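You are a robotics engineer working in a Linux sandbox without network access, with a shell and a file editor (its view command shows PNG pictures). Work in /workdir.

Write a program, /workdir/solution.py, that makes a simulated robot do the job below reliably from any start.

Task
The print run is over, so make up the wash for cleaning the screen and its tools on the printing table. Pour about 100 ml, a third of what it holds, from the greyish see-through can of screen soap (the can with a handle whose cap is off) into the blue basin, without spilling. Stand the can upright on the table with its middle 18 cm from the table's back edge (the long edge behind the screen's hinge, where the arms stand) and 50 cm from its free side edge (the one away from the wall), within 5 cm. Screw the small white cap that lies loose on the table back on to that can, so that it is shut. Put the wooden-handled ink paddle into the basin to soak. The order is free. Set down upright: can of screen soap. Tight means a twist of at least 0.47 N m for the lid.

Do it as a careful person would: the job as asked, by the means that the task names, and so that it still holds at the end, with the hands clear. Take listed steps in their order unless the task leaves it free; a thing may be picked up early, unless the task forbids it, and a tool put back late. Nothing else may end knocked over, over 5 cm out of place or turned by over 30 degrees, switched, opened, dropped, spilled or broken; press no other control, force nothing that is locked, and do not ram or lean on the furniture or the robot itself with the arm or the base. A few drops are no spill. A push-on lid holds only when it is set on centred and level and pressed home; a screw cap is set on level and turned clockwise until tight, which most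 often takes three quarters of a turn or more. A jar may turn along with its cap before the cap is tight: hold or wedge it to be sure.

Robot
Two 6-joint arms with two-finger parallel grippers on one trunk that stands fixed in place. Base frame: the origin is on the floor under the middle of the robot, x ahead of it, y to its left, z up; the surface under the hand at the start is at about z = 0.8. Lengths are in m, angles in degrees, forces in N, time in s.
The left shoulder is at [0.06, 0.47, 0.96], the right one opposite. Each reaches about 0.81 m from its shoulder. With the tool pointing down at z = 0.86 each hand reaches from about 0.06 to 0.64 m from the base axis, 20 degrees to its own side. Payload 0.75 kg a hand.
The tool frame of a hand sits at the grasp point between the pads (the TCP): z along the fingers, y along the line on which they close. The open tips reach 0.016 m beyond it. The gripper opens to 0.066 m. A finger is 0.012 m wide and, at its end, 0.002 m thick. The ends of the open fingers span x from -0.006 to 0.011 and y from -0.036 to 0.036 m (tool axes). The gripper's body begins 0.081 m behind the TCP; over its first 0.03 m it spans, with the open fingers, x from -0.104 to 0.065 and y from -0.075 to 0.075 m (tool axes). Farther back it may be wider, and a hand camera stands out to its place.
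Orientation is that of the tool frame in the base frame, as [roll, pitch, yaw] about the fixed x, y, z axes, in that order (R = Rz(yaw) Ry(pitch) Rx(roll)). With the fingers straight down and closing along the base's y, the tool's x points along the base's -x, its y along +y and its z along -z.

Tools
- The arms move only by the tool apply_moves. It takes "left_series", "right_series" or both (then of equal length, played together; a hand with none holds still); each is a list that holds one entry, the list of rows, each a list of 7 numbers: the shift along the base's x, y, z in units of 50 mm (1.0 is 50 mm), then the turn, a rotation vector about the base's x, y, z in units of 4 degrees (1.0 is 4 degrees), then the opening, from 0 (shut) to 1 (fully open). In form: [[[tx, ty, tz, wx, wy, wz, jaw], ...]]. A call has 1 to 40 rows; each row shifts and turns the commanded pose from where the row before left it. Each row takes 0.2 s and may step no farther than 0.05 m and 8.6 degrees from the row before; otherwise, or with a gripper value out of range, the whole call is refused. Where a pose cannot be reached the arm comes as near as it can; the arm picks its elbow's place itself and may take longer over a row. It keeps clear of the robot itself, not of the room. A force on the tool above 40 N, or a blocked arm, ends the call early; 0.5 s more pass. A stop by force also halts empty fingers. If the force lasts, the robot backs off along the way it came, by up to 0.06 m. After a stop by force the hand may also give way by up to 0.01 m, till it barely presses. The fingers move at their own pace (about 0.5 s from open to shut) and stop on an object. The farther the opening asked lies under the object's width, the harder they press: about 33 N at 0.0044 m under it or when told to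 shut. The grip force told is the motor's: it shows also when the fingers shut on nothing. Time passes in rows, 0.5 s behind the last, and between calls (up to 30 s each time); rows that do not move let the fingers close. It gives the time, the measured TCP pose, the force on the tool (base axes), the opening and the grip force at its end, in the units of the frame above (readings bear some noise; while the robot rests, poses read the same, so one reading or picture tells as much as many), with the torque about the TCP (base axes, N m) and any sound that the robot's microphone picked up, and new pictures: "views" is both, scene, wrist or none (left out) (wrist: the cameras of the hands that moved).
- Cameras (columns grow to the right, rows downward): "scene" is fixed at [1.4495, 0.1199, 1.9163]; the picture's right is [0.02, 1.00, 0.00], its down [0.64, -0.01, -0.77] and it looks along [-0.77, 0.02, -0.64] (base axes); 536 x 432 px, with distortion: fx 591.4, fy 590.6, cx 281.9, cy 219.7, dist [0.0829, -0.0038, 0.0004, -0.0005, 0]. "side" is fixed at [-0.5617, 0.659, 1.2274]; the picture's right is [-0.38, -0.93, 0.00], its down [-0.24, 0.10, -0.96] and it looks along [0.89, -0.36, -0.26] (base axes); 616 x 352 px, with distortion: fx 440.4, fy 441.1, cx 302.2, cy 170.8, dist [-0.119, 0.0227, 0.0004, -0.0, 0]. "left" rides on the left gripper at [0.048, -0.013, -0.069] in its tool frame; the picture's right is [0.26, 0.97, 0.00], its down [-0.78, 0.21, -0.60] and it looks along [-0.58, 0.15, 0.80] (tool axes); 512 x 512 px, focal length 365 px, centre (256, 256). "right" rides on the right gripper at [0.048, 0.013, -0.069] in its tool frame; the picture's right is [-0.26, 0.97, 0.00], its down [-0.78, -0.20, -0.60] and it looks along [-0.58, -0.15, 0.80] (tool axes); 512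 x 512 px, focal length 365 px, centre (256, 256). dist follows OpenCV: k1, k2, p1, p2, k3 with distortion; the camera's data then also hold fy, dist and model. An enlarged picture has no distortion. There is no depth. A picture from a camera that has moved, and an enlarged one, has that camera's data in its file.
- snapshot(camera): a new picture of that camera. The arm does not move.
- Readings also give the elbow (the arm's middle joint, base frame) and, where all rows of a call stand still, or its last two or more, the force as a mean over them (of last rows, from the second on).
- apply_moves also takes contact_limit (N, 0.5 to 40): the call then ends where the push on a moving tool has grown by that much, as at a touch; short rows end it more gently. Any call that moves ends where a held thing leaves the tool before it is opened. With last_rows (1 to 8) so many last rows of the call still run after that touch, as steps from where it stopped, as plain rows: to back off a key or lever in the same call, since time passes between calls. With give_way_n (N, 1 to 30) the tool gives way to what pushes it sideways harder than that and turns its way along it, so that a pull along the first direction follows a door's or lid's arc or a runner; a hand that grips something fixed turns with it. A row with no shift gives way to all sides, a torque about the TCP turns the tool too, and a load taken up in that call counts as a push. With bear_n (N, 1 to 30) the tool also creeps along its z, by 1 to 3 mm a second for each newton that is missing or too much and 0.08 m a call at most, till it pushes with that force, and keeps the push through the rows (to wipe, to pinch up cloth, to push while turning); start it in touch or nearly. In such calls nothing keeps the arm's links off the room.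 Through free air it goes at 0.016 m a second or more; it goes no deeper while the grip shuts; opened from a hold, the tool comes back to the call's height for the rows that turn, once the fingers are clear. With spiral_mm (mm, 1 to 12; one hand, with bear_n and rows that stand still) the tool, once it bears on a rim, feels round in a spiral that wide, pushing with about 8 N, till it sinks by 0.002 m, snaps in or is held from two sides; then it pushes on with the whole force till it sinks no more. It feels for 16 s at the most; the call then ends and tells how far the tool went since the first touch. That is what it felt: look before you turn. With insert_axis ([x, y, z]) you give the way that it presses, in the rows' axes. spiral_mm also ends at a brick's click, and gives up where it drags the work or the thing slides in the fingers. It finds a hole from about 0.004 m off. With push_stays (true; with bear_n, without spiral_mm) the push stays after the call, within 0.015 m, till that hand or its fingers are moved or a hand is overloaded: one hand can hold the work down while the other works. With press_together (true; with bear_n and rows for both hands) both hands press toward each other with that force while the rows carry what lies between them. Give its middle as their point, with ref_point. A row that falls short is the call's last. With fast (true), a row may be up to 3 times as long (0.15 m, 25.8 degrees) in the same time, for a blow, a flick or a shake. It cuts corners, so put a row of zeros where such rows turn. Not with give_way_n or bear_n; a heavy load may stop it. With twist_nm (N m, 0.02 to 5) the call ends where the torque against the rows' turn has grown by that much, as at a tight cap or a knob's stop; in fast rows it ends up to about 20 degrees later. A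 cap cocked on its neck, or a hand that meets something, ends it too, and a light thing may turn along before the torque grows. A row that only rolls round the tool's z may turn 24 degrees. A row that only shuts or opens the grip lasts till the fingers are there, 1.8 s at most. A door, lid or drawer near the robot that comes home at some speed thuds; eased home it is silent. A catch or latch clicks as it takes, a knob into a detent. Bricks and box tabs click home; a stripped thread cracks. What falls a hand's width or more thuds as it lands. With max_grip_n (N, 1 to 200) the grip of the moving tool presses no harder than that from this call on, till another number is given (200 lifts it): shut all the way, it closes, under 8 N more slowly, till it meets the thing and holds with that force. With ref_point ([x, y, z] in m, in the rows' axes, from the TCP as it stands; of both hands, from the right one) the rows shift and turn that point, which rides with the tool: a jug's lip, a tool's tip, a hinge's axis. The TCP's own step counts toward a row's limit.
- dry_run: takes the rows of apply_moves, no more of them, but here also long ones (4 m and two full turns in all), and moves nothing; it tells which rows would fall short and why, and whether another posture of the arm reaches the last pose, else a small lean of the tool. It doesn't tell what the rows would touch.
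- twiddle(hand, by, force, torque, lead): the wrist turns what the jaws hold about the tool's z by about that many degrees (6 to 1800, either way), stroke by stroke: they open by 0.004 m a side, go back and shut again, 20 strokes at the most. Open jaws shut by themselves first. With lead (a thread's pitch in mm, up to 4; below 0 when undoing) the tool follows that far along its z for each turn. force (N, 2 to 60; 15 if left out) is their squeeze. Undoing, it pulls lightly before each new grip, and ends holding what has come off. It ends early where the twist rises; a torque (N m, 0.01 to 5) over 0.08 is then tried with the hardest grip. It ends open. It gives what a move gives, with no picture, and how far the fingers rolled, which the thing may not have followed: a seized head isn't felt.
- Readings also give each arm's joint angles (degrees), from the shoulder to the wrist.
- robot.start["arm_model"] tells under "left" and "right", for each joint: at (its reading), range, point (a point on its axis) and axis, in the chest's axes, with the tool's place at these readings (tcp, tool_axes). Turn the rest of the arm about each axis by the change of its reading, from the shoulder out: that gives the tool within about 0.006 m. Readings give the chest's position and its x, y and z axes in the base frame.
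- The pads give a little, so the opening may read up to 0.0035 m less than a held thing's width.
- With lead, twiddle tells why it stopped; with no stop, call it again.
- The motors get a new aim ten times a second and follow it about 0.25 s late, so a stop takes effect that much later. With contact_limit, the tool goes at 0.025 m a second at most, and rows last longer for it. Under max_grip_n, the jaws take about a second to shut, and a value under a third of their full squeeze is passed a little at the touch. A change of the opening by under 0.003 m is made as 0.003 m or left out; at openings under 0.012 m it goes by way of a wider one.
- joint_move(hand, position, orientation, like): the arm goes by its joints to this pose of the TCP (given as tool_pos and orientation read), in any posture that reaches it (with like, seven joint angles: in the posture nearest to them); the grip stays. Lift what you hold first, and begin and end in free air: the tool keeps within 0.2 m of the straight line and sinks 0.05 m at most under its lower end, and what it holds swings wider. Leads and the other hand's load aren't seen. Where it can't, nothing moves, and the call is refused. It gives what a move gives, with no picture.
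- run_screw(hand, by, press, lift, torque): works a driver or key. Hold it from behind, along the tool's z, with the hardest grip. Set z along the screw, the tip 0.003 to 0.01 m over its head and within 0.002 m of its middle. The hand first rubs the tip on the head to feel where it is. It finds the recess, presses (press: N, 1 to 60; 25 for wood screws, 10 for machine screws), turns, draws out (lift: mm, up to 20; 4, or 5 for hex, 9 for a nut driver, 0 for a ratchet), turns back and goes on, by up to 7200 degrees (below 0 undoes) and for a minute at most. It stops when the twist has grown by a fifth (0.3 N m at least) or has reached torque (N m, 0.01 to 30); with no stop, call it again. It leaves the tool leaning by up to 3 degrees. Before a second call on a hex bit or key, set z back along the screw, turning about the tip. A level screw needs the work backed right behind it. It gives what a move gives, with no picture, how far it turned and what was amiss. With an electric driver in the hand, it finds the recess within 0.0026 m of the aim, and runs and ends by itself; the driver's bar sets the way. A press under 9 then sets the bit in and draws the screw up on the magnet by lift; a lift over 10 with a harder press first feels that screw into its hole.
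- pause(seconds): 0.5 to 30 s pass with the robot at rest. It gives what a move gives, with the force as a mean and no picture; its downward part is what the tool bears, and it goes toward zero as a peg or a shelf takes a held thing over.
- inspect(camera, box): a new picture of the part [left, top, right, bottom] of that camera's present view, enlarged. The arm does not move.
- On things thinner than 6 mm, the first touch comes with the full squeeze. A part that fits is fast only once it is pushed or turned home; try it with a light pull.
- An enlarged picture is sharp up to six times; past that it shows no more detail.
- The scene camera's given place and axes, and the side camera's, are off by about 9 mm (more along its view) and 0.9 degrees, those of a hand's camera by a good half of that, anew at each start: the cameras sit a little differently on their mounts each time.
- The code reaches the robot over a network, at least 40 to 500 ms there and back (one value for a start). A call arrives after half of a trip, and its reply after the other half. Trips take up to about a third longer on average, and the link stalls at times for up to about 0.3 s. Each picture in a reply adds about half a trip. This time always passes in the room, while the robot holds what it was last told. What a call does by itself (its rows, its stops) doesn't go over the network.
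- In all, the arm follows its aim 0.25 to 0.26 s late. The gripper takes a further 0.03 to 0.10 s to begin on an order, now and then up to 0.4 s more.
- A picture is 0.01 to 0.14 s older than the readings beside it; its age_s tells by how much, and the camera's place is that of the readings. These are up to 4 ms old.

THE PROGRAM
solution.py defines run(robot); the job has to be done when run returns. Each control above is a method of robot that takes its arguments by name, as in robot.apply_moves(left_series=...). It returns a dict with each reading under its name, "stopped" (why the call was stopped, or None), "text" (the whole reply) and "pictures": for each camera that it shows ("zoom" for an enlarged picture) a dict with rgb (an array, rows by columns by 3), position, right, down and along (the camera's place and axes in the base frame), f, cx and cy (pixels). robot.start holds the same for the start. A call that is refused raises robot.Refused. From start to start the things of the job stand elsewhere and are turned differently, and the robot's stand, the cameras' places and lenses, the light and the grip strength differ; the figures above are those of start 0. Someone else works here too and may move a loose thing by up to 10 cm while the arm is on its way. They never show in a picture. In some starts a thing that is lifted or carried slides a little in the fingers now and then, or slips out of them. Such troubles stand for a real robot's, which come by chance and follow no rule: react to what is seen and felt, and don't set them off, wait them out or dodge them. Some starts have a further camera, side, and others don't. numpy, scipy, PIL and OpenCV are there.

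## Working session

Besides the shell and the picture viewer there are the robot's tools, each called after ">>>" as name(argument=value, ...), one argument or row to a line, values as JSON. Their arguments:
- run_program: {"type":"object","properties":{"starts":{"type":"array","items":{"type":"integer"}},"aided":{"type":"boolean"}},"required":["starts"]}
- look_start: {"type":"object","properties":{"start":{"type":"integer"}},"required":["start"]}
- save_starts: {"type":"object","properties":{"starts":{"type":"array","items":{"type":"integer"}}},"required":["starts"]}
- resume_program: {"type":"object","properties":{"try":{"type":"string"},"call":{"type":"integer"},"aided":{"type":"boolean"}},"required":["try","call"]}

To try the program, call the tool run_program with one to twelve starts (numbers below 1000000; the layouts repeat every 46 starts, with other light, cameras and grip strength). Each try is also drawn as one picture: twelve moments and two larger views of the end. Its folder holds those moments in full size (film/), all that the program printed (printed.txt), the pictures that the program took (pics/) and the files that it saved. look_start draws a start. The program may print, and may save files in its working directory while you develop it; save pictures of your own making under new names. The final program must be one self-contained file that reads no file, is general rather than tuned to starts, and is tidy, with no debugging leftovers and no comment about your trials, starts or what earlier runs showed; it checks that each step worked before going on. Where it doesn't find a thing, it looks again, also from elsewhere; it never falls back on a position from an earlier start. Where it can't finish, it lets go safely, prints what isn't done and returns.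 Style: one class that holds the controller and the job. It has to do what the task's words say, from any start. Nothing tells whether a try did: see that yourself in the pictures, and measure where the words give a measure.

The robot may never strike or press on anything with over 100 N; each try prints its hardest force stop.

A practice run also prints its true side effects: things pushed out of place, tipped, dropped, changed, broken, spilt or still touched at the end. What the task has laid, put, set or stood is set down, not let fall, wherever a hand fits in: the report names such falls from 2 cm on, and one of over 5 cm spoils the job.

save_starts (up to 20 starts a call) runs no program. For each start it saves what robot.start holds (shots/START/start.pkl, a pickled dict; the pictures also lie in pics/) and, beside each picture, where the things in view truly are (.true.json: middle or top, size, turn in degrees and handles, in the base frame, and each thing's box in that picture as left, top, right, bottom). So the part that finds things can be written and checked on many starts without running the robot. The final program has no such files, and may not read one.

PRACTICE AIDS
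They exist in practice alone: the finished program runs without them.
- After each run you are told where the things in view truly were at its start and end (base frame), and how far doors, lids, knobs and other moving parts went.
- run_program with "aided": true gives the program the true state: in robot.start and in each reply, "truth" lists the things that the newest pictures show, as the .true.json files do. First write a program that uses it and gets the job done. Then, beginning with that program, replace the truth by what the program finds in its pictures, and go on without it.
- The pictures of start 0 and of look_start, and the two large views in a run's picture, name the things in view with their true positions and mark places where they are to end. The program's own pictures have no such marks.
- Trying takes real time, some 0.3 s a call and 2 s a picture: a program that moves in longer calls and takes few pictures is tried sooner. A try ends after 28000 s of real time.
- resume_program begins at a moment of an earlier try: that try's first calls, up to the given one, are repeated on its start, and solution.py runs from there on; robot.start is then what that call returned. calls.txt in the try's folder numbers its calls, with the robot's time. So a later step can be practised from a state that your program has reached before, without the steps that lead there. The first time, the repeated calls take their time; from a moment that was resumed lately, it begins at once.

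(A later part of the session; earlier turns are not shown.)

```bash
cd /workdir && ls && wc -l src/* dev.py && cat src/a_head.py src/a_const.py
```

```text
base.py
cur.py
dev.py
e1.py
e10.py
e11.py
e12.py
e13.py
e14.py
e2.py
e3.py
e4.py
e5.py
e6.py
e7.py
e8.py
e9.py
f1.py
f2.py
k1.py
last.sh
lev.py
lib.py
m1.py
mk.sh
mont.py
n.sh
nom.pkl
o1.py
off.py
p1.py
pics
q1.py
q10.py
q11.py
q12.py
q13.py
q14.py
q15.py
q16.py
q17.py
q18.py
q19.py
q2.py
q20.py
q21.py
q3.py
q4.py
q5.py
q6.py
q7.py
q8.py
q9.py
reg.py
runs
shots
solution.py
src
start0
tab.py
tops.pkl
tops_ref.pkl
v
  122 src/a_const.py
  235 src/a_head.py
  330 src/b_1motion.py
  122 src/b_2sight.py
  164 src/b_3can.py
  132 src/b_4pour.py
  155 src/b_5pick.py
  126 src/b_6cap.py
   76 dev.py
 1462 total
"""Make up the screen wash: pour the soap, cap the can, stand it in its place, soak the paddle.

The arms' readings are off by millimetres and degrees, so the hand cameras are located on the
speckled table top, and all poses are planned in the frame of that map. Lengths in m, angles in degrees.
"""
from types import SimpleNamespace

import cv2
import numpy as np
from scipy.ndimage import map_coordinates
from scipy.optimize import least_squares
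from scipy.spatial.transform import Rotation

TABLE_Z = 0.8
UP = np.array([0.0, 0.0, 1.0])
SIDE = {"left": 1, "right": -1}

# The arm: link lengths, the upper arm's built-in bend, and the joint ranges that are used.
# The wrist always stays bent the same way, clear of its singular straight posture.
UPPER_ARM, FOREARM, HAND, UPPER_BEND = 0.3059, 0.3, 0.2, 11.31
JOINT_LOW = np.array([-170, -100, 20, -170, 12, -170])
JOINT_HIGH = np.array([170, 66, 172, 170, 122, 170])
OPENING = 0.066
TIP = 0.0168
# Points on the outside of the open hand, in tool axes: fingers, body, the bracket on its back, wrist.
FINGER_POINTS = np.array([[x, side * y, z] for side in (-1, 1) for x, y, z in
                          ((0.003, 0.036, TIP), (0.018, 0.052, -0.03), (-0.018, 0.045, -0.03))])
BODY_POINTS = np.array([[x, y, z] for z in (-0.081, -0.135) for x, y in
                        ((0.065, -0.03), (0.065, 0.03), (0.03, -0.075), (0.03, 0.075), (-0.035, -0.075),
                         (-0.035, 0.075), (-0.104, -0.03), (-0.104, 0.03), (-0.06, 0), (0, 0))]
                       + [[x, y, z] for z in (-0.18, -0.24) for x, y in ((0.04, 0), (-0.04, 0), (0, 0.04), (0, -0.04))])
HAND_POINTS = np.vstack([FINGER_POINTS, BODY_POINTS])


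class Trouble(Exception):
    """A step cannot be finished."""


def turn(vector):
    """Rotation matrices of rotation vectors in degrees."""
    vector = np.asarray(vector, float)
    return Rotation.from_rotvec(np.radians(vector.reshape(-1, 3))).as_matrix().reshape(*vector.shape, 3)


def turn_of(matrix):
    return np.degrees(Rotation.from_matrix(matrix).as_rotvec())


def spin(angle):
    """Rotation about the upright."""
    return turn(np.multiply.outer(angle, UP))


def nod(angle):
    return turn(np.multiply.outer(angle, [0, 1, 0]))


def heading(angle):
    angle = np.radians(angle)
    return np.stack([np.cos(angle), np.sin(angle), np.zeros_like(angle)], -1)


def bearing(vector):
    return np.degrees(np.arctan2(vector[..., 1], vector[..., 0]))


def wrap(angle):
    return (angle + 180.0) % 360.0 - 180.0


def span(a, b):
    """Distance seen from above."""
    return np.hypot(a[..., 0] - b[..., 0], a[..., 1] - b[..., 1])


def at_height(point, height):
    return point * [1, 1, 0] + np.multiply.outer(TABLE_Z + height, UP)


def combinations(*choices):
    """Flat arrays that together run through all combinations of the choices."""
    return [axis.ravel() for axis in np.meshgrid(*choices, indexing="ij")]


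def attitude(toward, lean=0.0, roll=0.0):
    """Tool axes for fingers that point down and lean toward a heading; unrolled, the camera is below them."""
    return spin(toward) @ nod(180 - lean) @ spin(roll)


def shoulder(hand):
    return np.array([0.06, 0.47 * SIDE[hand], 0.96])


def joints_for(hand, p, R):
    """The six joint angles for tool poses; where a pose is too far, the elbow is out of its range."""
    w = p - HAND * R[..., 2] - shoulder(hand)
    d = np.clip(np.linalg.norm(w, axis=-1), 0.02, UPPER_ARM + FOREARM - 1e-6)
    slope = np.arctan2(np.hypot(w[..., 0], w[..., 1]), w[..., 2])
    upper = np.degrees(slope - np.arccos((UPPER_ARM**2 + d * d - FOREARM**2) / (2 * UPPER_ARM * d)))
    fore = np.degrees(slope + np.arccos((FOREARM**2 + d * d - UPPER_ARM**2) / (2 * FOREARM * d)))
    M = np.swapaxes(spin(bearing(w)) @ nod(fore), -1, -2) @ R
    wrist = np.degrees([np.arctan2(M[..., 1, 2], M[..., 0, 2]), np.arccos(np.clip(M[..., 2, 2], -1, 1)),
                        np.arctan2(M[..., 2, 1], -M[..., 2, 0])])
    return np.stack([bearing(w), upper - UPPER_BEND, fore - upper + UPPER_BEND, *wrist], -1)


def joint_margin(q):
    """How many degrees the joints stay inside their ranges."""
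    return np.minimum(q - JOINT_LOW, JOINT_HIGH - q).min(-1)


def pose_for(hand, q):
    """Tool poses at joint angles."""
    base = spin(q[..., 0])
    fore = base @ nod(q[..., 1] + q[..., 2])
    R = fore @ spin(q[..., 3]) @ nod(q[..., 4]) @ spin(q[..., 5])
    elbow = shoulder(hand) + UPPER_ARM * (base @ nod(q[..., 1] + UPPER_BEND))[..., 2]
    return elbow + FOREARM * fore[..., 2] + HAND * R[..., 2], R


def between(a, b, step, step_turn, least=1):
    """Evenly spaced poses from after a up to b."""
    shift, swing = b[0] - a[0], turn_of(b[1] @ a[1].T)
    count = int(np.ceil(max(1, least, np.linalg.norm(shift) / step, np.linalg.norm(swing) / step_turn)))
    return [(a[0] + shift * k / count, turn(swing * k / count) @ a[1]) for k in range(1, count + 1)]


def in_pose(p, R, points):
    """Points of a body, for each of its poses."""
    return p[..., None, :] + points @ np.swapaxes(R, -1, -2)


def camera(picture):
    u, _, v = np.linalg.svd(np.column_stack([picture["right"], picture["down"], picture["along"]]))
    return SimpleNamespace(p=np.array(picture["position"], float), R=u @ v, f=picture["f"],
                           c=np.array([picture["cx"], picture["cy"]]) - 0.5, rgb=picture["rgb"])


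def placed(cam, p, R):
    return SimpleNamespace(**{**vars(cam), "p": p, "R": R})


def nudged(cam, x):
    return placed(cam, cam.p + x[:3], turn(x[3:]) @ cam.R)


def project(cam, points):
    local = (points - cam.p) @ cam.R
    return cam.c + cam.f * local[..., :2] / np.maximum(local[..., 2:], 1e-3)


def on_plane(cam, pixels, height=0.0):
    """Where the rays of pixels meet the level plane at a height over the table."""
    flat = (pixels - cam.c) / cam.f
    rays = np.concatenate([flat, np.ones_like(flat[..., :1])], -1) @ cam.R.T
    return cam.p + rays * (TABLE_Z + height - cam.p[2]) / np.minimum(rays[..., 2:], -1e-3)


def sample(image, pixels, outside=None):
    """Bilinear values of a one-channel image."""
    mode = {"mode": "nearest"} if outside is None else {"cval": outside}
    return map_coordinates(image, [pixels[..., 1], pixels[..., 0]], order=1, output=np.float32, **mode)


def blur(image, sigma):
    return cv2.GaussianBlur(image, (0, 0), sigma)


def grid(x0, x1, y0, y1, step, height=0.0):
    """Points of a level raster: rows along x, columns along y."""
    x, y = np.meshgrid(np.arange(x0, x1, step), np.arange(y0, y1, step), indexing="ij")
    return np.dstack([x, y, np.full_like(x, TABLE_Z + height)])


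def rectify(cam, image, points):
    """An image of the camera resampled at a raster of points, and where those are in view."""
    pixels = project(cam, points).astype(np.float32)
    seen = cv2.remap(cam.clear, pixels, None, cv2.INTER_NEAREST) > 0
    return cv2.remap(image, pixels, None, cv2.INTER_LINEAR), seen


def finger_corners(side, width):
    """Outline of a finger in tool axes: root and tip of its near edge, tip and root of its far edge."""
    y = side * width / 2
    near, far = np.array([0.0079, y + side * 0.0022, TIP]), np.array([-0.0019, y, TIP])
    return np.array([near + 0.06 * np.array([0.2153, side * 0.3959, -1]), near,
                     far, far + 0.075 * np.array([-0.3425, side * 0.091, -1])])


def table_features(cam, step=0.001):
    """Pixels, descriptors and supposed places of the speckles that a picture shows on the table."""
    points = grid(0.22, 0.70, max(-0.6, cam.p[1] - 0.45), min(0.7, cam.p[1] + 0.45), step)
    height = cam.p[2] - TABLE_Z
    grey = cv2.cvtColor(cam.rgb, cv2.COLOR_RGB2GRAY).astype(np.float32)
    flat, seen = rectify(cam, blur(grey, max(0.3, 0.35 * step * cam.f / height)), points)
    seen &= np.linalg.norm(points - cam.p, axis=2) < min(0.65, 3.2 * height)
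    mask = cv2.erode(seen.astype(np.uint8), np.ones((7, 7), np.uint8))
    weight = mask.astype(np.float32)
    mean = blur(flat * weight, 15) / (blur(weight, 15) + 1e-3)
    flat = np.where(seen, np.clip(100 * flat / (mean + 1), 0, 255), 100).astype(np.uint8)
    sift = cv2.SIFT_create(contrastThreshold=0.015)
    spots = {(round(k.pt[0], 1), round(k.pt[1], 1)): k for k in sift.detect(flat, mask)}
    for spot in spots.values():
        spot.angle = 0
    spots, words = sift.compute(flat, list(spots.values()))
    if not spots:
        return SimpleNamespace(pixels=np.zeros((0, 2)), words=np.zeros((0, 128), np.float32), places=np.zeros((0, 3)))
    places = points[0, 0] + step * np.array([[k.pt[1] - 0.25, k.pt[0] - 0.25, 0] for k in spots])
    return SimpleNamespace(pixels=project(cam, places), words=words, places=places)


def match_features(a, b, reach=0.08):
    """Index pairs of features that are alike, near each other and agree with one plane."""
    none = np.zeros(0, int), np.zeros(0, int)
    if min(len(a.words), len(b.words)) < 15:
        return none
    pa, pb = a.places[:, :2].astype(np.float32), b.places[:, :2].astype(np.float32)
    pairs = []
    for start in range(0, len(pa), 400):
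        rows = slice(start, start + 400)
        cost = (a.words[rows] ** 2).sum(1)[:, None] + (b.words**2).sum(1) - 2 * a.words[rows] @ b.words.T
        cost[np.hypot(pa[rows, :1] - pb[:, 0], pa[rows, 1:] - pb[:, 1]) > reach] = 1e9
        best, least = cost.argmin(1), cost.min(1)
        cost[np.hypot(pb[best, :1] - pb[:, 0], pb[best, 1:] - pb[:, 1]) < 0.004] = 1e9
        good = np.flatnonzero((least < 0.64 * cost.min(1)) & (least < 1e8))
        pairs.append(np.column_stack([good + start, best[good]]))
    i, j = np.vstack(pairs).T
    if len(i) < 15:
        return none
    plane, agree = cv2.findHomography(pa[i], pb[j], cv2.RANSAC, 0.0012)
    if plane is None or agree.sum() < 15:
        return none
    return i[agree.ravel() > 0], j[agree.ravel() > 0]




def best_of(score, start, reach, step, rounds=3):
    """A grid search that closes in on the best parameters; gives them and their score."""
    best, reach, step = (np.array(values, float) for values in (start, reach, step))
    for _ in range(rounds):
        offsets = [size * np.arange(-count, count + 1) for size, count in zip(step, np.round(reach / step))]
        trials = best + np.column_stack(combinations(*offsets))
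        scores = np.concatenate([score(part) for part in np.array_split(trials, len(trials) // 2000 + 1)])
        best, reach, step = trials[scores.argmax()], np.minimum(reach, step), step / 2
    return best, scores.max()


def by_turn(costs):
    """From costs by place and heading of a hand: costs by place, turn of the can, and heading before that turn."""
    return np.stack([np.roll(costs, -k, 1) for k in range(costs.shape[1])], 1)


def mosaic(cams, channel, points):
    """The mean of a channel of several pictures at a level raster, and where any of them shows it."""
    total, weight = np.zeros((2, *points.shape[:2]), np.float32)
    for cam in cams:
        values, seen = rectify(cam, getattr(cam, channel), points)
        share = seen * ((cam.p[2] - points[..., 2]) / np.linalg.norm(points - cam.p, axis=2)) ** 4
        total += share * values
        weight += share
    return total / (weight + 1e-6), weight > 0.01


def match_flat(view, points, pattern, size, angles=(0,)):
    """Place, turn and likeness of the best fit of a flat pattern to the seen part of a level raster."""
    seen = view[1].astype(np.float32)
    image, step = view[0] * seen, points[1, 0, 0] - points[0, 0, 0]
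    steps = step * np.arange(-round(size / step), round(size / step) + 1)
    local = np.dstack([*np.meshgrid(steps, steps, indexing="ij"), np.zeros((len(steps),) * 2)])
    best = None
    for angle in angles:
        along, across, _ = np.moveaxis(local @ spin(angle), 2, 0)
        values, used = pattern(along, across)
        share, a, aa, b, bb, ab = (
            cv2.filter2D(source, -1, (values**power * used / used.sum()).astype(np.float32), borderType=cv2.BORDER_CONSTANT)
            for source, power in ((seen, 0), (seen, 1), (seen, 2), (image, 0), (image**2, 0), (image, 1)))
        spreads = (np.maximum(aa * share - a**2, 0) + 1e-4) * (np.maximum(bb * share - b**2, 0) + 0.01 * share**2 + 1e-4)
        likeness = (ab * share - a * b) / np.sqrt(spreads) * np.interp(share, [0.15, 0.4, 1], [0, 0.9, 1])
        if best is None or likeness.max() > best[2]:
            best = at_height(points.reshape(-1, 3)[likeness.argmax()], 0), angle, likeness.max()
    return best


def disc(radius, inner, outer):
    """A bright disc, of which a ring counts."""
    return lambda u, v: (1.0 * (np.hypot(u, v) < radius), (np.hypot(u, v) >= inner) & (np.hypot(u, v) < outer))


def paddle_pattern(along, across):
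    """The paddle's brightness: a light handle and a lighter blade."""
    half = np.interp(along, [0.031, 0.052], [0.010, 0.018])
    inside = (np.abs(along) < PADDLE_HALF) & (np.abs(across) < half)
    return inside * np.where(along > 0.031, 1.0, 0.55), (np.abs(along) < PADDLE_HALF + 0.012) & (np.abs(across) < half + 0.012)


def contrast(cam, image, bright, dark, scale):
    """How much brighter a picture is at points than at their partners, from -1 to 1 (points on the last axis)."""
    a, b = project(cam, bright), project(cam, dark)
    seen = sample(cam.clear, a, 0) * sample(cam.clear, b, 0)
    return (seen * np.tanh((sample(image, a) - sample(image, b)) / scale)).mean(-1)


def find_circle(cam, circle, guess, reach, depth, axes=np.eye(3)):
    """The middle of a circle, sought round a guess across its plane and along the line of sight; None if unseen.

    A circle is pairs of radii, each the radius of a bright ring and of a darker one, and the least contrast.
    """
    pairs, scale = circle
    spokes = heading(np.arange(0, 360, 7.5)) @ axes.T
    ways = np.array([axes[:, 0], axes[:, 1], (guess - cam.p) / np.linalg.norm(guess - cam.p)])

    def score(x):
        middles = (guess + x @ ways)[:, None]
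        return np.mean([contrast(cam, cam.shade, middles + a * spokes, middles + b * spokes, scale) for a, b in pairs], 0)

    x, best = best_of(score, np.zeros(3), [reach, reach, depth], [0.001, 0.001, 0.004], 4)
    cam.score = best
    return guess + x @ ways if best > 0.35 else None


# The things of the job and the strip of table that is free for them.
BASIN_RADIUS, BASIN_FLOOR, BASIN_HEIGHT = 0.15, 0.105, 0.113
CAN_HEIGHT, CAN_RADIUS, NECK_WIDTH = 0.163, 0.055, 0.03
CAP_RADIUS, CAP_HEIGHT = 0.019, 0.016
MOUTH_RIM = [(0.0157, 0.0146), (0.0157, 0.0168)], 0.05
CAP_TOP = [(0.018, 0.02)], 0.4
CAP_SEAT, TIGHT_TWIST, THREAD_PITCH = 0.169, 0.7, 3
# Millilitres to pour, to the square metre of the pool's radius, and to the degree of tilt once the pool fills the floor.
DOSE, POOL_VOLUME, TILT_VOLUME = 100, 8200, 14.5
GOAL = np.array([0.18, 0.5, 0])
PADDLE_HALF, PADDLE_PINCH, PADDLE_DIP = 0.11, -0.02, 16
PINCH_WIDTH = {"cap": 0.037, "paddle": 0.019}
# Points just inside the can's outline; its handle lies on the x side.
CAN_POINTS = np.array([[*(reach * heading(angle))[:2], z] for z in (0.006, 0.045, 0.085, 0.117)
                       for angle, reach in zip(range(0, 360, 45), (0.039, 0.049) * 4)]
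                      + [[*(0.013 * heading(angle))[:2], 0.16] for angle in range(0, 360, 90)])
HANDLE_POINTS = np.array([[x, 0, z] for x, z in ((0.04, 0.139), (0.048, 0.138), (0.056, 0.135), (0.062, 0.129),
                                                 (0.064, 0.12), (0.064, 0.11), (0.064, 0.1), (0.06, 0.09))])
# Pairs of points inside and outside of the can's outline from above: along the handle, and beside the corners.
HANDLE_EDGES = np.array([[[x, side * y, z] for side in (-1, 1) for x, z in
                          ((0.05, 0.137), (0.056, 0.134), (0.061, 0.129), (0.063, 0.12))] for y in (0.005, 0.013)])
CORNER_EDGES = np.array([[radius * heading(corner + side * angle) + 0.117 * UP for side in (-1, 1) for corner in
                          range(45, 360, 90)] for radius, angle in ((0.047, 9), (0.0505, 23))])
# Grips on the can's neck, all closing along a level line: lean, roll, height of the TCP. The last is the one to pour with.
NECK_GRIPS = np.array([(0, 180, 0.161), (20, 0, 0.161), (20, 180, 0.161), (40, 180, 0.16), (60, 180, 0.157),
                       (75, 180, 0.154)])
# The fingertips' corners and the point between the pads that holds flat things, in tool axes.
TIP_CORNERS = np.array([[x, 0, TIP] for x in (-0.002, 0.008)])
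PINCH = np.array([0.003, 0, 0.011])
TURNS = np.arange(0, 360, 15)
LIFT, SAG = 0.04, 0.035
PLATFORM_EDGE, FREE_DEPTH = 0.22, 0.29
# Places from which the left hand looks over the table (x, y, z, heading, lean); the right one mirrors them.
SURVEY = [(0.26, 0.36, 1.16, -10, -12), (0.28, 0.12, 1.12, -15, -8), (0.40, 0.14, 1.07, -30, -8),
          (0.45, 0.30, 1.08, -75, -5)]
```

```bash
cd /workdir && cat src/b_1motion.py src/b_2sight.py
```

```text
class WashJob:
    def __init__(self, robot):
        self.robot = robot
        self.state = dict(robot.start)
        self.aim = {hand: self.reading(hand) for hand in SIDE}
        self.jaw = {hand: 1.0 for hand in SIDE}
        self.error = {hand: (np.zeros(3), np.eye(3)) for hand in SIDE}
        self.mount = {hand: None for hand in SIDE}
        self.table_colour, self.scores = {}, {}
        self.map = self.basin = self.can = self.cap = self.paddle = None
        self.back_edge, self.side_edge = PLATFORM_EDGE, None
        self.stowed, self.done = set(), []
        self.can_height, self.poured = CAN_HEIGHT, 0

    # ---- moving ----

    def call(self, name, **arguments):
        try:
            reply = getattr(self.robot, name)(**arguments)
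        except self.robot.Refused as refusal:
            raise Trouble(f"the robot refused: {refusal}") from refusal
        self.state.update(reply)
        return reply

    def reading(self, hand):
        angles = self.state[hand + "_orientation"]
        return np.array(self.state[hand + "_tool_pos"]), Rotation.from_euler("xyz", angles, degrees=True).as_matrix()

    def width(self, hand):
        return self.state[hand + "_gripper_width"]

    def joints(self, hand):
        return np.delete(self.state[hand + "_joint angles"], 2) * [-SIDE[hand], 1, 1, -SIDE[hand], 1, -SIDE[hand]]

    def as_true(self, hand, pose):
        shift, swing = self.error[hand]
        return pose[0] + shift, swing @ pose[1]

    def as_read(self, hand, pose):
        shift, swing = self.error[hand]
        return pose[0] - shift, swing.T @ pose[1]

    def where(self, hand):
        return self.as_true(hand, self.reading(hand))

    def room(self, points, can=True):
        """The least distance of points (on the last axis) from the table, its clutter, the basin and the can."""
        height = points[..., 2] - TABLE_Z
        free = height - np.where(points[..., 0] > self.back_edge + FREE_DEPTH, 0.07, 0.012)
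        free = np.minimum(free, np.maximum(height - 0.06, points[..., 0] - PLATFORM_EDGE))
        posts = [(self.basin, BASIN_RADIUS, BASIN_HEIGHT)]
        if can and self.can is not None:
            posts += [(self.can.place, CAN_RADIUS, CAN_HEIGHT), (self.can.place + 0.055 * heading(self.can.yaw), 0.02, 0.145)]
        for place, radius, top in posts:
            if place is not None:
                free = np.minimum(free, np.maximum(height - top, span(points, place) - radius))
        return free.min(-1)

    def way_costs(self, hand, p, R, elbow):
        """A cost for ways of the hand (poses on the last axis): infinite if out of reach.

        A stretched elbow costs more, because the arm then sags and misreads forces.
        """
        q = joints_for(hand, *self.as_read(hand, (p, R)))
        margin, bend = joint_margin(q).min(-1), q[..., 2].min(-1)
        smooth = np.abs(np.diff(q, axis=-2)).max((-1, -2)) < 60
        cost = 3 / np.clip(margin, 7, 30) + np.maximum(70 - bend, 0) ** 2 / 2000
        return np.where(smooth & (margin > 7) & (bend > elbow), cost, np.inf)

    def ease(self, hand, p, R, can=False, elbow=38):
        """The cost of ways, with a share for coming near the table or the basin."""
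        room = self.room(in_pose(p, R, BODY_POINTS), can).min(-1)
        return self.way_costs(hand, p, R, elbow) + np.where(room > 0.025, 0.008 / np.clip(room, 0.02, 0.06), np.inf)

    def play(self, hand, aims, rest=0, **options):
        """Command one row for each aim (in the readings' frame). True if nothing ended it early."""
        rows, (p, R) = [], self.aim[hand]
        for p_next, R_next in aims:
            rows.append([*map(float, (p_next - p) / 0.05), *map(float, turn_of(R_next @ R.T) / 4), self.jaw[hand]])
            p, R = p_next, R_next
        rows += [[0.0] * 6 + [self.jaw[hand]]] * rest
        for start in range(0, len(rows), 40):
            reply = self.call("apply_moves", **{hand + "_series": [rows[start:start + 40]]}, **options)
            if reply["stopped"] or "out of reach" in reply["text"]:
                self.aim[hand] = self.reading(hand)
                return False
        self.aim[hand] = p, R
        return True

    def follow(self, hand, poses, step=0.025, step_turn=6.0, **options):
        """Go straight from pose to pose, slowly where the arm's big joints have far to go."""
        aims = [self.aim[hand]]
        for pose in poses:
            goal = self.as_read(hand, pose)
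            swing = np.abs(joints_for(hand, *goal) - joints_for(hand, *aims[-1]))[:3].max()
            aims += between(aims[-1], goal, step, step_turn, swing / 3)
        return self.play(hand, aims[1:], **options)

    def shift(self, hand, by, **options):
        p, R = self.as_true(hand, self.aim[hand])
        return self.follow(hand, [(p + by, R)], **options)

    def travel(self, hand, pose, rest=0):
        """Take an empty or lightly loaded hand to a pose by turning its joints evenly, arching over things."""
        start, end = self.joints(hand), joints_for(hand, *self.as_read(hand, pose))
        if joint_margin(end) < -3:
            raise Trouble(f"the {hand} arm cannot reach a place")
        shares = np.linspace(0, 1, int(np.abs(end - start).max()) + 12)[:, None]
        hump = np.minimum(1, 3.5 * np.sin(np.pi * shares))
        best = None
        for arch in (0, 4, 8, 12, 18, 25, 35):
            p, R = pose_for(hand, start + shares * (end - start) - arch * hump * [0, 1, 0, 0, 0, 0])
            room = self.room(in_pose(*self.as_true(hand, (p, R)), HAND_POINTS))
            spare = (room - np.minimum(0.04, min(room[0], room[-1]) - 0.003)).min()
            if best is None or spare > best[0]:
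                best = spare, list(zip(p, R))
            if spare >= 0:
                break
        aims, way = [self.aim[hand]], best[1]
        for now, following in zip(way, way[1:] + [None]):
            if following is None or len(between(aims[-1], following, 0.04, 8.0)) > 1:
                aims += between(aims[-1], now, 0.04, 8.0)
        if not self.play(hand, aims[1:], rest=rest):
            raise Trouble(f"the {hand} arm was stopped on its way")

    def reach(self, hand, pose, within=0.0015, tries=5, step=0.015):
        """Go straight to a pose and take out what sag and friction leave between the hand and it."""
        for _ in range(tries):
            p, R = self.where(hand)
            miss, swing = pose[0] - p, turn_of(pose[1] @ R.T)
            if np.linalg.norm(miss) < within and np.linalg.norm(swing) < 600 * within:
                return True
            p, R = self.as_true(hand, self.aim[hand])
            gain = 1.0 if np.linalg.norm(miss) > 0.012 else 0.8
            self.follow(hand, [(p + gain * miss, turn(gain * swing) @ R)], step=step, rest=1)
        return False

    def grip(self, hand, opening, **options):
        """Open or shut the fingers; gives the width at which they end."""
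        self.jaw[hand] = float(np.clip(opening / OPENING, 0, 1))
        self.play(hand, [], rest=4, **options)
        return self.width(hand)

    def holds(self, hand):
        return self.jaw[hand] == 0 and self.width(hand) > 0.008

    def let_go(self, hand, opening=OPENING):
        self.grip(hand, opening)
        p, R = self.where(hand)
        self.jaw[hand] = 1.0
        self.reach(hand, (np.maximum(p, self.hover(p, R)), R), tries=1)

    def make_room_for(self, hand):
        other, = set(SIDE) - {hand}
        if not self.holds(other):
            self.park(other)

    def park(self, hand):
        place = np.array([0.27, 0.45 * SIDE[hand], 1.12])
        if np.linalg.norm(self.where(hand)[0] - place) > 0.04:
            self.travel(hand, (place, attitude(0)))

    # ---- locating the hand cameras ----

    def picture(self, hand):
        """A picture of a hand camera, placed in the tool's axes, with its fingers masked."""
        cam = camera(self.call("snapshot", camera=hand)["pictures"][hand])
        p, R = self.reading(hand)
        cam = placed(cam, *(self.mount[hand] or (R.T @ (cam.p - p), R.T @ cam.R)))
        cam.hand, cam.reading, cam.width = hand, (p, R), self.width(hand)
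        return self.masked(cam)

    @staticmethod
    def masked(cam):
        cam.clear = np.ones(cam.rgb.shape[:2], np.uint8)
        for side in (-1, 1):
            corners = finger_corners(side, cam.width)
            roots = corners[[0, 3]] + [0, side * 0.03, 0]
            outline = cv2.convexHull(project(cam, np.vstack([corners, roots])).astype(np.int32))
            cv2.fillConvexPoly(cam.clear, outline, 0)
        cam.clear = cv2.erode(cam.clear, np.ones((9, 9), np.uint8), borderValue=0)
        return cam

    def in_room(self, cam):
        p, R = self.as_true(cam.hand, cam.reading)
        return placed(cam, p + R @ cam.p, R @ cam.R)

    def learn_error(self, cam):
        """From a located picture: how far its hand truly is from where it was read."""
        mount_p, mount_R = self.mount[cam.hand]
        R = cam.R @ mount_R.T
        self.error[cam.hand] = cam.p - R @ mount_p - cam.reading[0], R @ cam.reading[1].T

    def learn_mount(self, pictures):
        """Find how a camera sits on its hand from the outline of the open fingers."""
        cam = pictures[0]
        shade = blur(np.mean([np.log(c.rgb.mean(2) + 10) for c in pictures], 0).astype(np.float32), 0.8)
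        points, onward = [], []
        for side in (-1, 1):
            root, near, far, far_root = finger_corners(side, OPENING)
            for a, b, first, last in ((root, near, 0.63, 0.97), (near, far, 0.3, 0.85), (far, far_root, 0.03, 0.53)):
                points += [a + t * (b - a) for t in np.linspace(first, last, 12)]
                onward += [side * (b - a) * 1e-3] * 12
        points, onward = np.array(points), np.array(onward)
        along = project(cam, points + onward) - project(cam, points)
        out = along[:, ::-1] * [-1, 1] / np.linalg.norm(along, axis=1)[:, None]
        shifts = np.mgrid[-16:17:2, -16:17:2, -16:17:2].reshape(3, -1).T * 1e-3
        pixels = project(cam, points - shifts[:, None])
        contrast = np.clip(sample(shade, pixels + 4 * out) - sample(shade, pixels - 4 * out), -0.5, 0.5)
        x = np.r_[shifts[contrast.mean(1).argmax()], 0, 0, 0]
        for reach in (9, 5, 3):
            steps = np.arange(-reach, reach + 0.1, 0.25)
            probes = project(nudged(cam, x), points)[:, None] + out[:, None] * steps[:, None]
            rise = sample(shade, probes + 0.7 * out[:, None]) - sample(shade, probes - 0.7 * out[:, None])
            edge, sure = probes[np.arange(len(points)), rise.argmax(1)], rise.max(1) > 0.1
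            spread = np.array([0.005] * 3 + [0.3] * 3)
            x = least_squares(lambda x: np.r_[2 * sure * ((project(nudged(cam, x), points) - edge) * out).sum(1), x / spread],
                              x, x_scale=spread, loss="soft_l1").x
        cam = nudged(cam, x)
        self.mount[cam.hand] = cam.p, cam.R

    def build_map(self, cams):
        """Fit the places of overlapping pictures to each other and keep their speckles as a map."""
        features = [table_features(cam) for cam in cams]
        links = []
        for a in range(len(cams)):
            for b in range(a):
                i, j = match_features(features[a], features[b])
                keep = slice(None, None, len(i) // 60 + 1)
                if len(i) >= 25:
                    links.append((a, b, features[a].pixels[i[keep]], features[b].pixels[j[keep]]))
        spread = np.tile([0.005] * 3 + [4.0] * 3, len(cams))

        def misses(x):
            moved = [nudged(cam, part) for cam, part in zip(cams, x.reshape(-1, 6))]
            return [(project(moved[b], on_plane(moved[a], ua)) - ub).ravel() for a, b, ua, ub in links]

        x = np.zeros(len(spread))
        while links:
            x = least_squares(lambda x: np.concatenate(misses(x) + [x / spread]), x, x_scale=spread, max_nfev=20).x
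            sizes = [np.sqrt(np.mean(miss**2)) for miss in misses(x)]
            if max(sizes) < 1.2:
                break
            del links[int(np.argmax(sizes))]
        linked = sorted({k for link in links for k in link[:2]})
        if {cams[k].hand for k in linked} != set(SIDE):
            raise Trouble("the hand cameras do not make out the table top")
        cams = [nudged(cam, part) for cam, part in zip(cams, x.reshape(-1, 6))]
        self.map = SimpleNamespace(words=np.vstack([features[k].words for k in linked]),
                                   places=np.vstack([on_plane(cams[k], features[k].pixels) for k in linked]))
        for k in linked:
            self.learn_error(cams[k])
        return [cams[k] for k in linked]

    def look(self, hand):
        """A picture located on the map; where the table shows, it renews the hand's error."""
        cam = self.tinted(self.in_room(self.picture(hand)))
        found = table_features(cam)
        i, j = match_features(found, self.map)
        cam.located = False
        if len(i) >= 20:
            spread = np.array([0.008] * 3 + [2.5] * 3)
            x = np.zeros(6)
            for loss in ("linear", "soft_l1"):
                fit = least_squares(lambda x: np.r_[(project(nudged(cam, x), self.map.places[j]) - found.pixels[i]).ravel(),
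                                                    x / spread], x, x_scale=spread, loss=loss)
                x = fit.x
            if np.median(np.abs(fit.fun)) < 1.0 and np.abs(x / spread).max() < 6:
                cam = nudged(cam, x)
                cam.located, cam.matches = True, len(i)
                self.learn_error(cam)
        return cam

    def view(self, hand, target, eyes, costs):
        """Look at a target from the cheapest of the camera places that the hand can take; None if there is none."""
        mount_p, mount_R = self.mount[hand]
        pixel_ray = mount_R @ [0, -0.28, 0.96]
        across = np.cross(pixel_ray, [0, 1, 0]) / np.linalg.norm(np.cross(pixel_ray, [0, 1, 0]))
        k, roll = combinations(np.arange(len(eyes)), np.arange(0, 360, 15))
        sight = target - eyes[k]
        slope = np.degrees(np.arctan2(np.hypot(sight[:, 0], sight[:, 1]), sight[:, 2]))
        R = spin(bearing(sight)) @ nod(slope) @ spin(roll) @ np.array([across, np.cross(pixel_ray, across), pixel_ray])
        p = eyes[k] - R @ mount_p
        q = joints_for(hand, *self.as_read(hand, (p, R)))
        cost = costs[k] + np.abs(q - self.joints(hand)).max(1) / 400
        cost[(joint_margin(q) < 4) | (self.room(in_pose(p, R, HAND_POINTS)) < 0.03)] = np.inf
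        if not np.isfinite(cost.min()):
            return None
        self.travel(hand, (p[cost.argmin()], R[cost.argmin()]), rest=3)
        return self.look(hand)

    def view_from(self, hand, target, side, slope, distance, leeway=(60, 25, 0.12)):
        """Look at a target from about a bearing, a slope over the level and a distance."""
        steps = combinations(np.linspace(-1, 1, 9), np.linspace(-1, 1, 5), np.linspace(0, 1, 3))
        sides, slopes, distances = (mean + step * most for mean, step, most in zip((side, slope, distance), steps, leeway))
        eyes = target + distances[:, None] * (spin(sides) @ nod(90 - slopes))[..., 2]
        return self.view(hand, target, eyes, np.square(steps).sum(0))

    def close_up(self, cam, target, half):
        """An enlarged picture of what a hand camera, still in place, shows round a target."""
        size = cam.rgb.shape[0]
        reach = min(max(half * cam.f / np.linalg.norm(target - cam.p), 43), size / 2)
        middle = np.clip(project(cam, target), reach, size - reach)
        box = [int(v) for v in (*(middle - reach), *(middle + reach))]
        zoom = camera(self.call("inspect", camera=cam.hand, box=box)["pictures"]["zoom"])
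        zoom.hand, zoom.width = cam.hand, cam.width
        pixels = np.dstack(np.meshgrid(np.arange(zoom.rgb.shape[1]), np.arange(zoom.rgb.shape[0])))
        zoom.clear = (sample(cam.clear, cam.c + (pixels - zoom.c) * cam.f / zoom.f) > 0.5).astype(np.uint8)
        return self.tinted(placed(zoom, cam.p, cam.R))

    def survey(self):
        """Look over the table with both hands; calibrate their cameras and map the table."""
        pictures = []
        for hand in SIDE:
            self.park(hand)
        for hand, side in SIDE.items():
            taken = []
            for x, y, z, toward, lean in SURVEY:
                self.travel(hand, (np.array([x, side * y, z]), attitude(side * toward, lean)), rest=2)
                taken.append(self.picture(hand))
            self.learn_mount(taken)
            pictures += [self.in_room(self.masked(placed(cam, *self.mount[hand]))) for cam in taken]
            self.park(hand)
        cams = self.build_map(pictures)
        self.learn_colour(cams)
        cams = [self.tinted(cam) for cam in cams]
        self.find_edges(cams)
        self.take_stock(cams)
        return cams

    # ---- finding the things ----

    def learn_colour(self, cams):
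        """Take the table's colour in each camera as the measure for all other colours."""
        points = grid(0.34, 0.56, -0.3, 0.15, 0.004)
        for hand in SIDE:
            flats = [rectify(cam, cam.rgb, points) for cam in cams if cam.hand == hand]
            self.table_colour[hand] = np.median(np.vstack([flat[seen] for flat, seen in flats]), 0)

    def tinted(self, cam):
        """Add to a picture how bright, wood-brown, olive and blue each pixel is."""
        light = np.log((blur(cam.rgb.astype(np.float32), 0.6) + 8) / (self.table_colour[cam.hand] + 8)).astype(np.float32)
        red, green, blue = np.moveaxis(blur(light, 1.0), 2, 0)
        cam.shade = light.mean(2)
        cam.bright = np.clip(light[..., :2].mean(2), -0.15, 0.8)
        cam.green = green - red
        cam.wood = np.clip((0.06 - cam.green) / 0.04, -1, 1)
        cam.olive = np.clip(np.minimum.reduce([(cam.green - 0.037) / 0.035, (green - blue + 0.09) / 0.04,
                                               (0.4 - green) / 0.1]), -1, 1) * cam.clear
        cam.blue = np.clip((blue - green - 0.2) / 0.1, -1, 1)
        return cam

    def find_edges(self, cams):
        """The table's back edge and its free side edge: where the brown wood begins."""
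        def rise(profile, places):
            steps = np.convolve(profile, [1] * 20 + [-1] * 20, "valid") / 40
            if steps.max() < 0.4:
                raise Trouble("an edge of the table is not to be seen")
            return places[steps.argmax() + 20]

        points = grid(0.12, 0.5, -0.3, 0.2, 0.002)
        self.back_edge = rise(mosaic(cams, "wood", points)[0].mean(1), points[:, 0, 0])
        points = grid(self.back_edge + 0.02, self.back_edge + 0.2, -0.75, -0.15, 0.002)
        self.side_edge = rise(mosaic(cams, "wood", points)[0].mean(0), points[0, :, 1])

    def table_raster(self, step, height):
        return grid(self.back_edge - 0.04, self.back_edge + 0.4, self.side_edge + 0.02, self.side_edge + 1.15, step, height)

    def find_basin(self, cams):
        points = self.table_raster(0.003, BASIN_HEIGHT)
        place, _, likeness = match_flat(mosaic(cams, "blue", points), points, disc(BASIN_RADIUS, 0.125, 0.175), 0.18)
        self.scores["basin"] = likeness
        return place if likeness > 0.5 else None

    def find_paddle(self, cams, near=None):
        """The paddle's middle and the heading of its blade."""
        if near is None:
            points = self.table_raster(0.003, 0.012)
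            place, yaw, _ = match_flat(mosaic(cams, "bright", points), points, paddle_pattern, 0.125, range(0, 360, 4))
            near = SimpleNamespace(place=place, yaw=yaw)
        x, y, _ = near.place
        points = grid(x - 0.15, x + 0.15, y - 0.15, y + 0.15, 0.0012, 0.012)
        place, yaw, likeness = match_flat(mosaic(cams, "bright", points), points, paddle_pattern, 0.125,
                                          near.yaw + np.arange(-5, 6))
        self.scores["paddle"] = likeness
        return SimpleNamespace(place=place, yaw=yaw) if likeness > 0.6 else None

    def find_cap(self, cams, near=None):
        if near is None:
            points = self.table_raster(0.0015, CAP_HEIGHT)
        else:
            x, y, _ = near.place
            points = grid(x - 0.05, x + 0.05, y - 0.05, y + 0.05, 0.0004, CAP_HEIGHT)
        place, _, likeness = match_flat(mosaic(cams, "bright", points), points, disc(CAP_RADIUS, 0, 0.027), 0.028)
        self.scores["cap"] = likeness
        return SimpleNamespace(place=place, yaw=0) if likeness > 0.7 else None

    def find_can(self, cams):
        """The place of the can's axis and the heading of its handle, from its outline in several pictures."""
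        def olive(x, model):
            points = in_pose(at_height(x, 0), spin(x[:, 2]), model)
            return sum(sample(cam.olive, project(cam, points), 0) for cam in cams).mean(-1)

        middle = [self.back_edge + 0.2, self.side_edge + 0.5, 0]
        x, _ = best_of(lambda x: olive(x, CAN_POINTS * [0.8, 0.8, 1]), middle, [0.2, 0.45, 0], [0.01, 0.01, 1], 1)
        x, score = best_of(lambda x: olive(x, CAN_POINTS) + 0.6 * olive(x, HANDLE_POINTS), x, [0.015, 0.015, 180],
                           [0.003, 0.003, 7.5])
        self.scores["can"] = score
        return SimpleNamespace(place=at_height(x, 0), yaw=x[2]) if score > 1.5 else None

    def find_top(self, cam, reach):
        """The middle of the can's mouth, or of its cap, near where it is thought to be; renews the can's stand."""
        guess = at_height(self.can.place, self.can_height)
        top = find_circle(cam, CAP_TOP if self.can_height > CAN_HEIGHT else MOUTH_RIM, guess, reach,
                          0.002 if cam.located else 0.02)
        if top is not None and cam.located:
            self.can.place = at_height(top, 0)
            turns = self.can.yaw + np.arange(-24, 25, 2)
            fit = sum(contrast(cam, cam.green, *(in_pose(self.can.place, spin(turns), side) for side in edges), 0.04)
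                      for edges in (HANDLE_EDGES, CORNER_EDGES))
            self.scores["yaw"] = fit.max()
            if fit.max() > 1.1:
                self.can.yaw = turns[fit.argmax()]
        return top

    def take_stock(self, cams):
        """Find the things that are still loose on the table in a set of located pictures."""
        for name in ("basin", "can", "paddle", "cap"):
            if name not in self.stowed:
                setattr(self, name, getattr(self, "find_" + name)(cams))

    def look_round(self):
        """Look over the whole table anew."""
        cams = []
        for hand in SIDE:
            self.park(hand)
        for hand, side in SIDE.items():
            for x, y, z, toward, lean in SURVEY:
                self.travel(hand, (np.array([x, side * y, z]), attitude(side * toward, lean)), rest=2)
                cams.append(self.look(hand))
            self.park(hand)
        self.take_stock([cam for cam in cams if cam.located])

    def need(self, *names):
        """Make sure that things are known, looking again where they are not."""
        for _ in range(2):
            if any(getattr(self, name) is None for name in names):
                self.look_round()
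        for name in names:
            if getattr(self, name) is None:
                raise Trouble(f"the {name} is not to be found")
```

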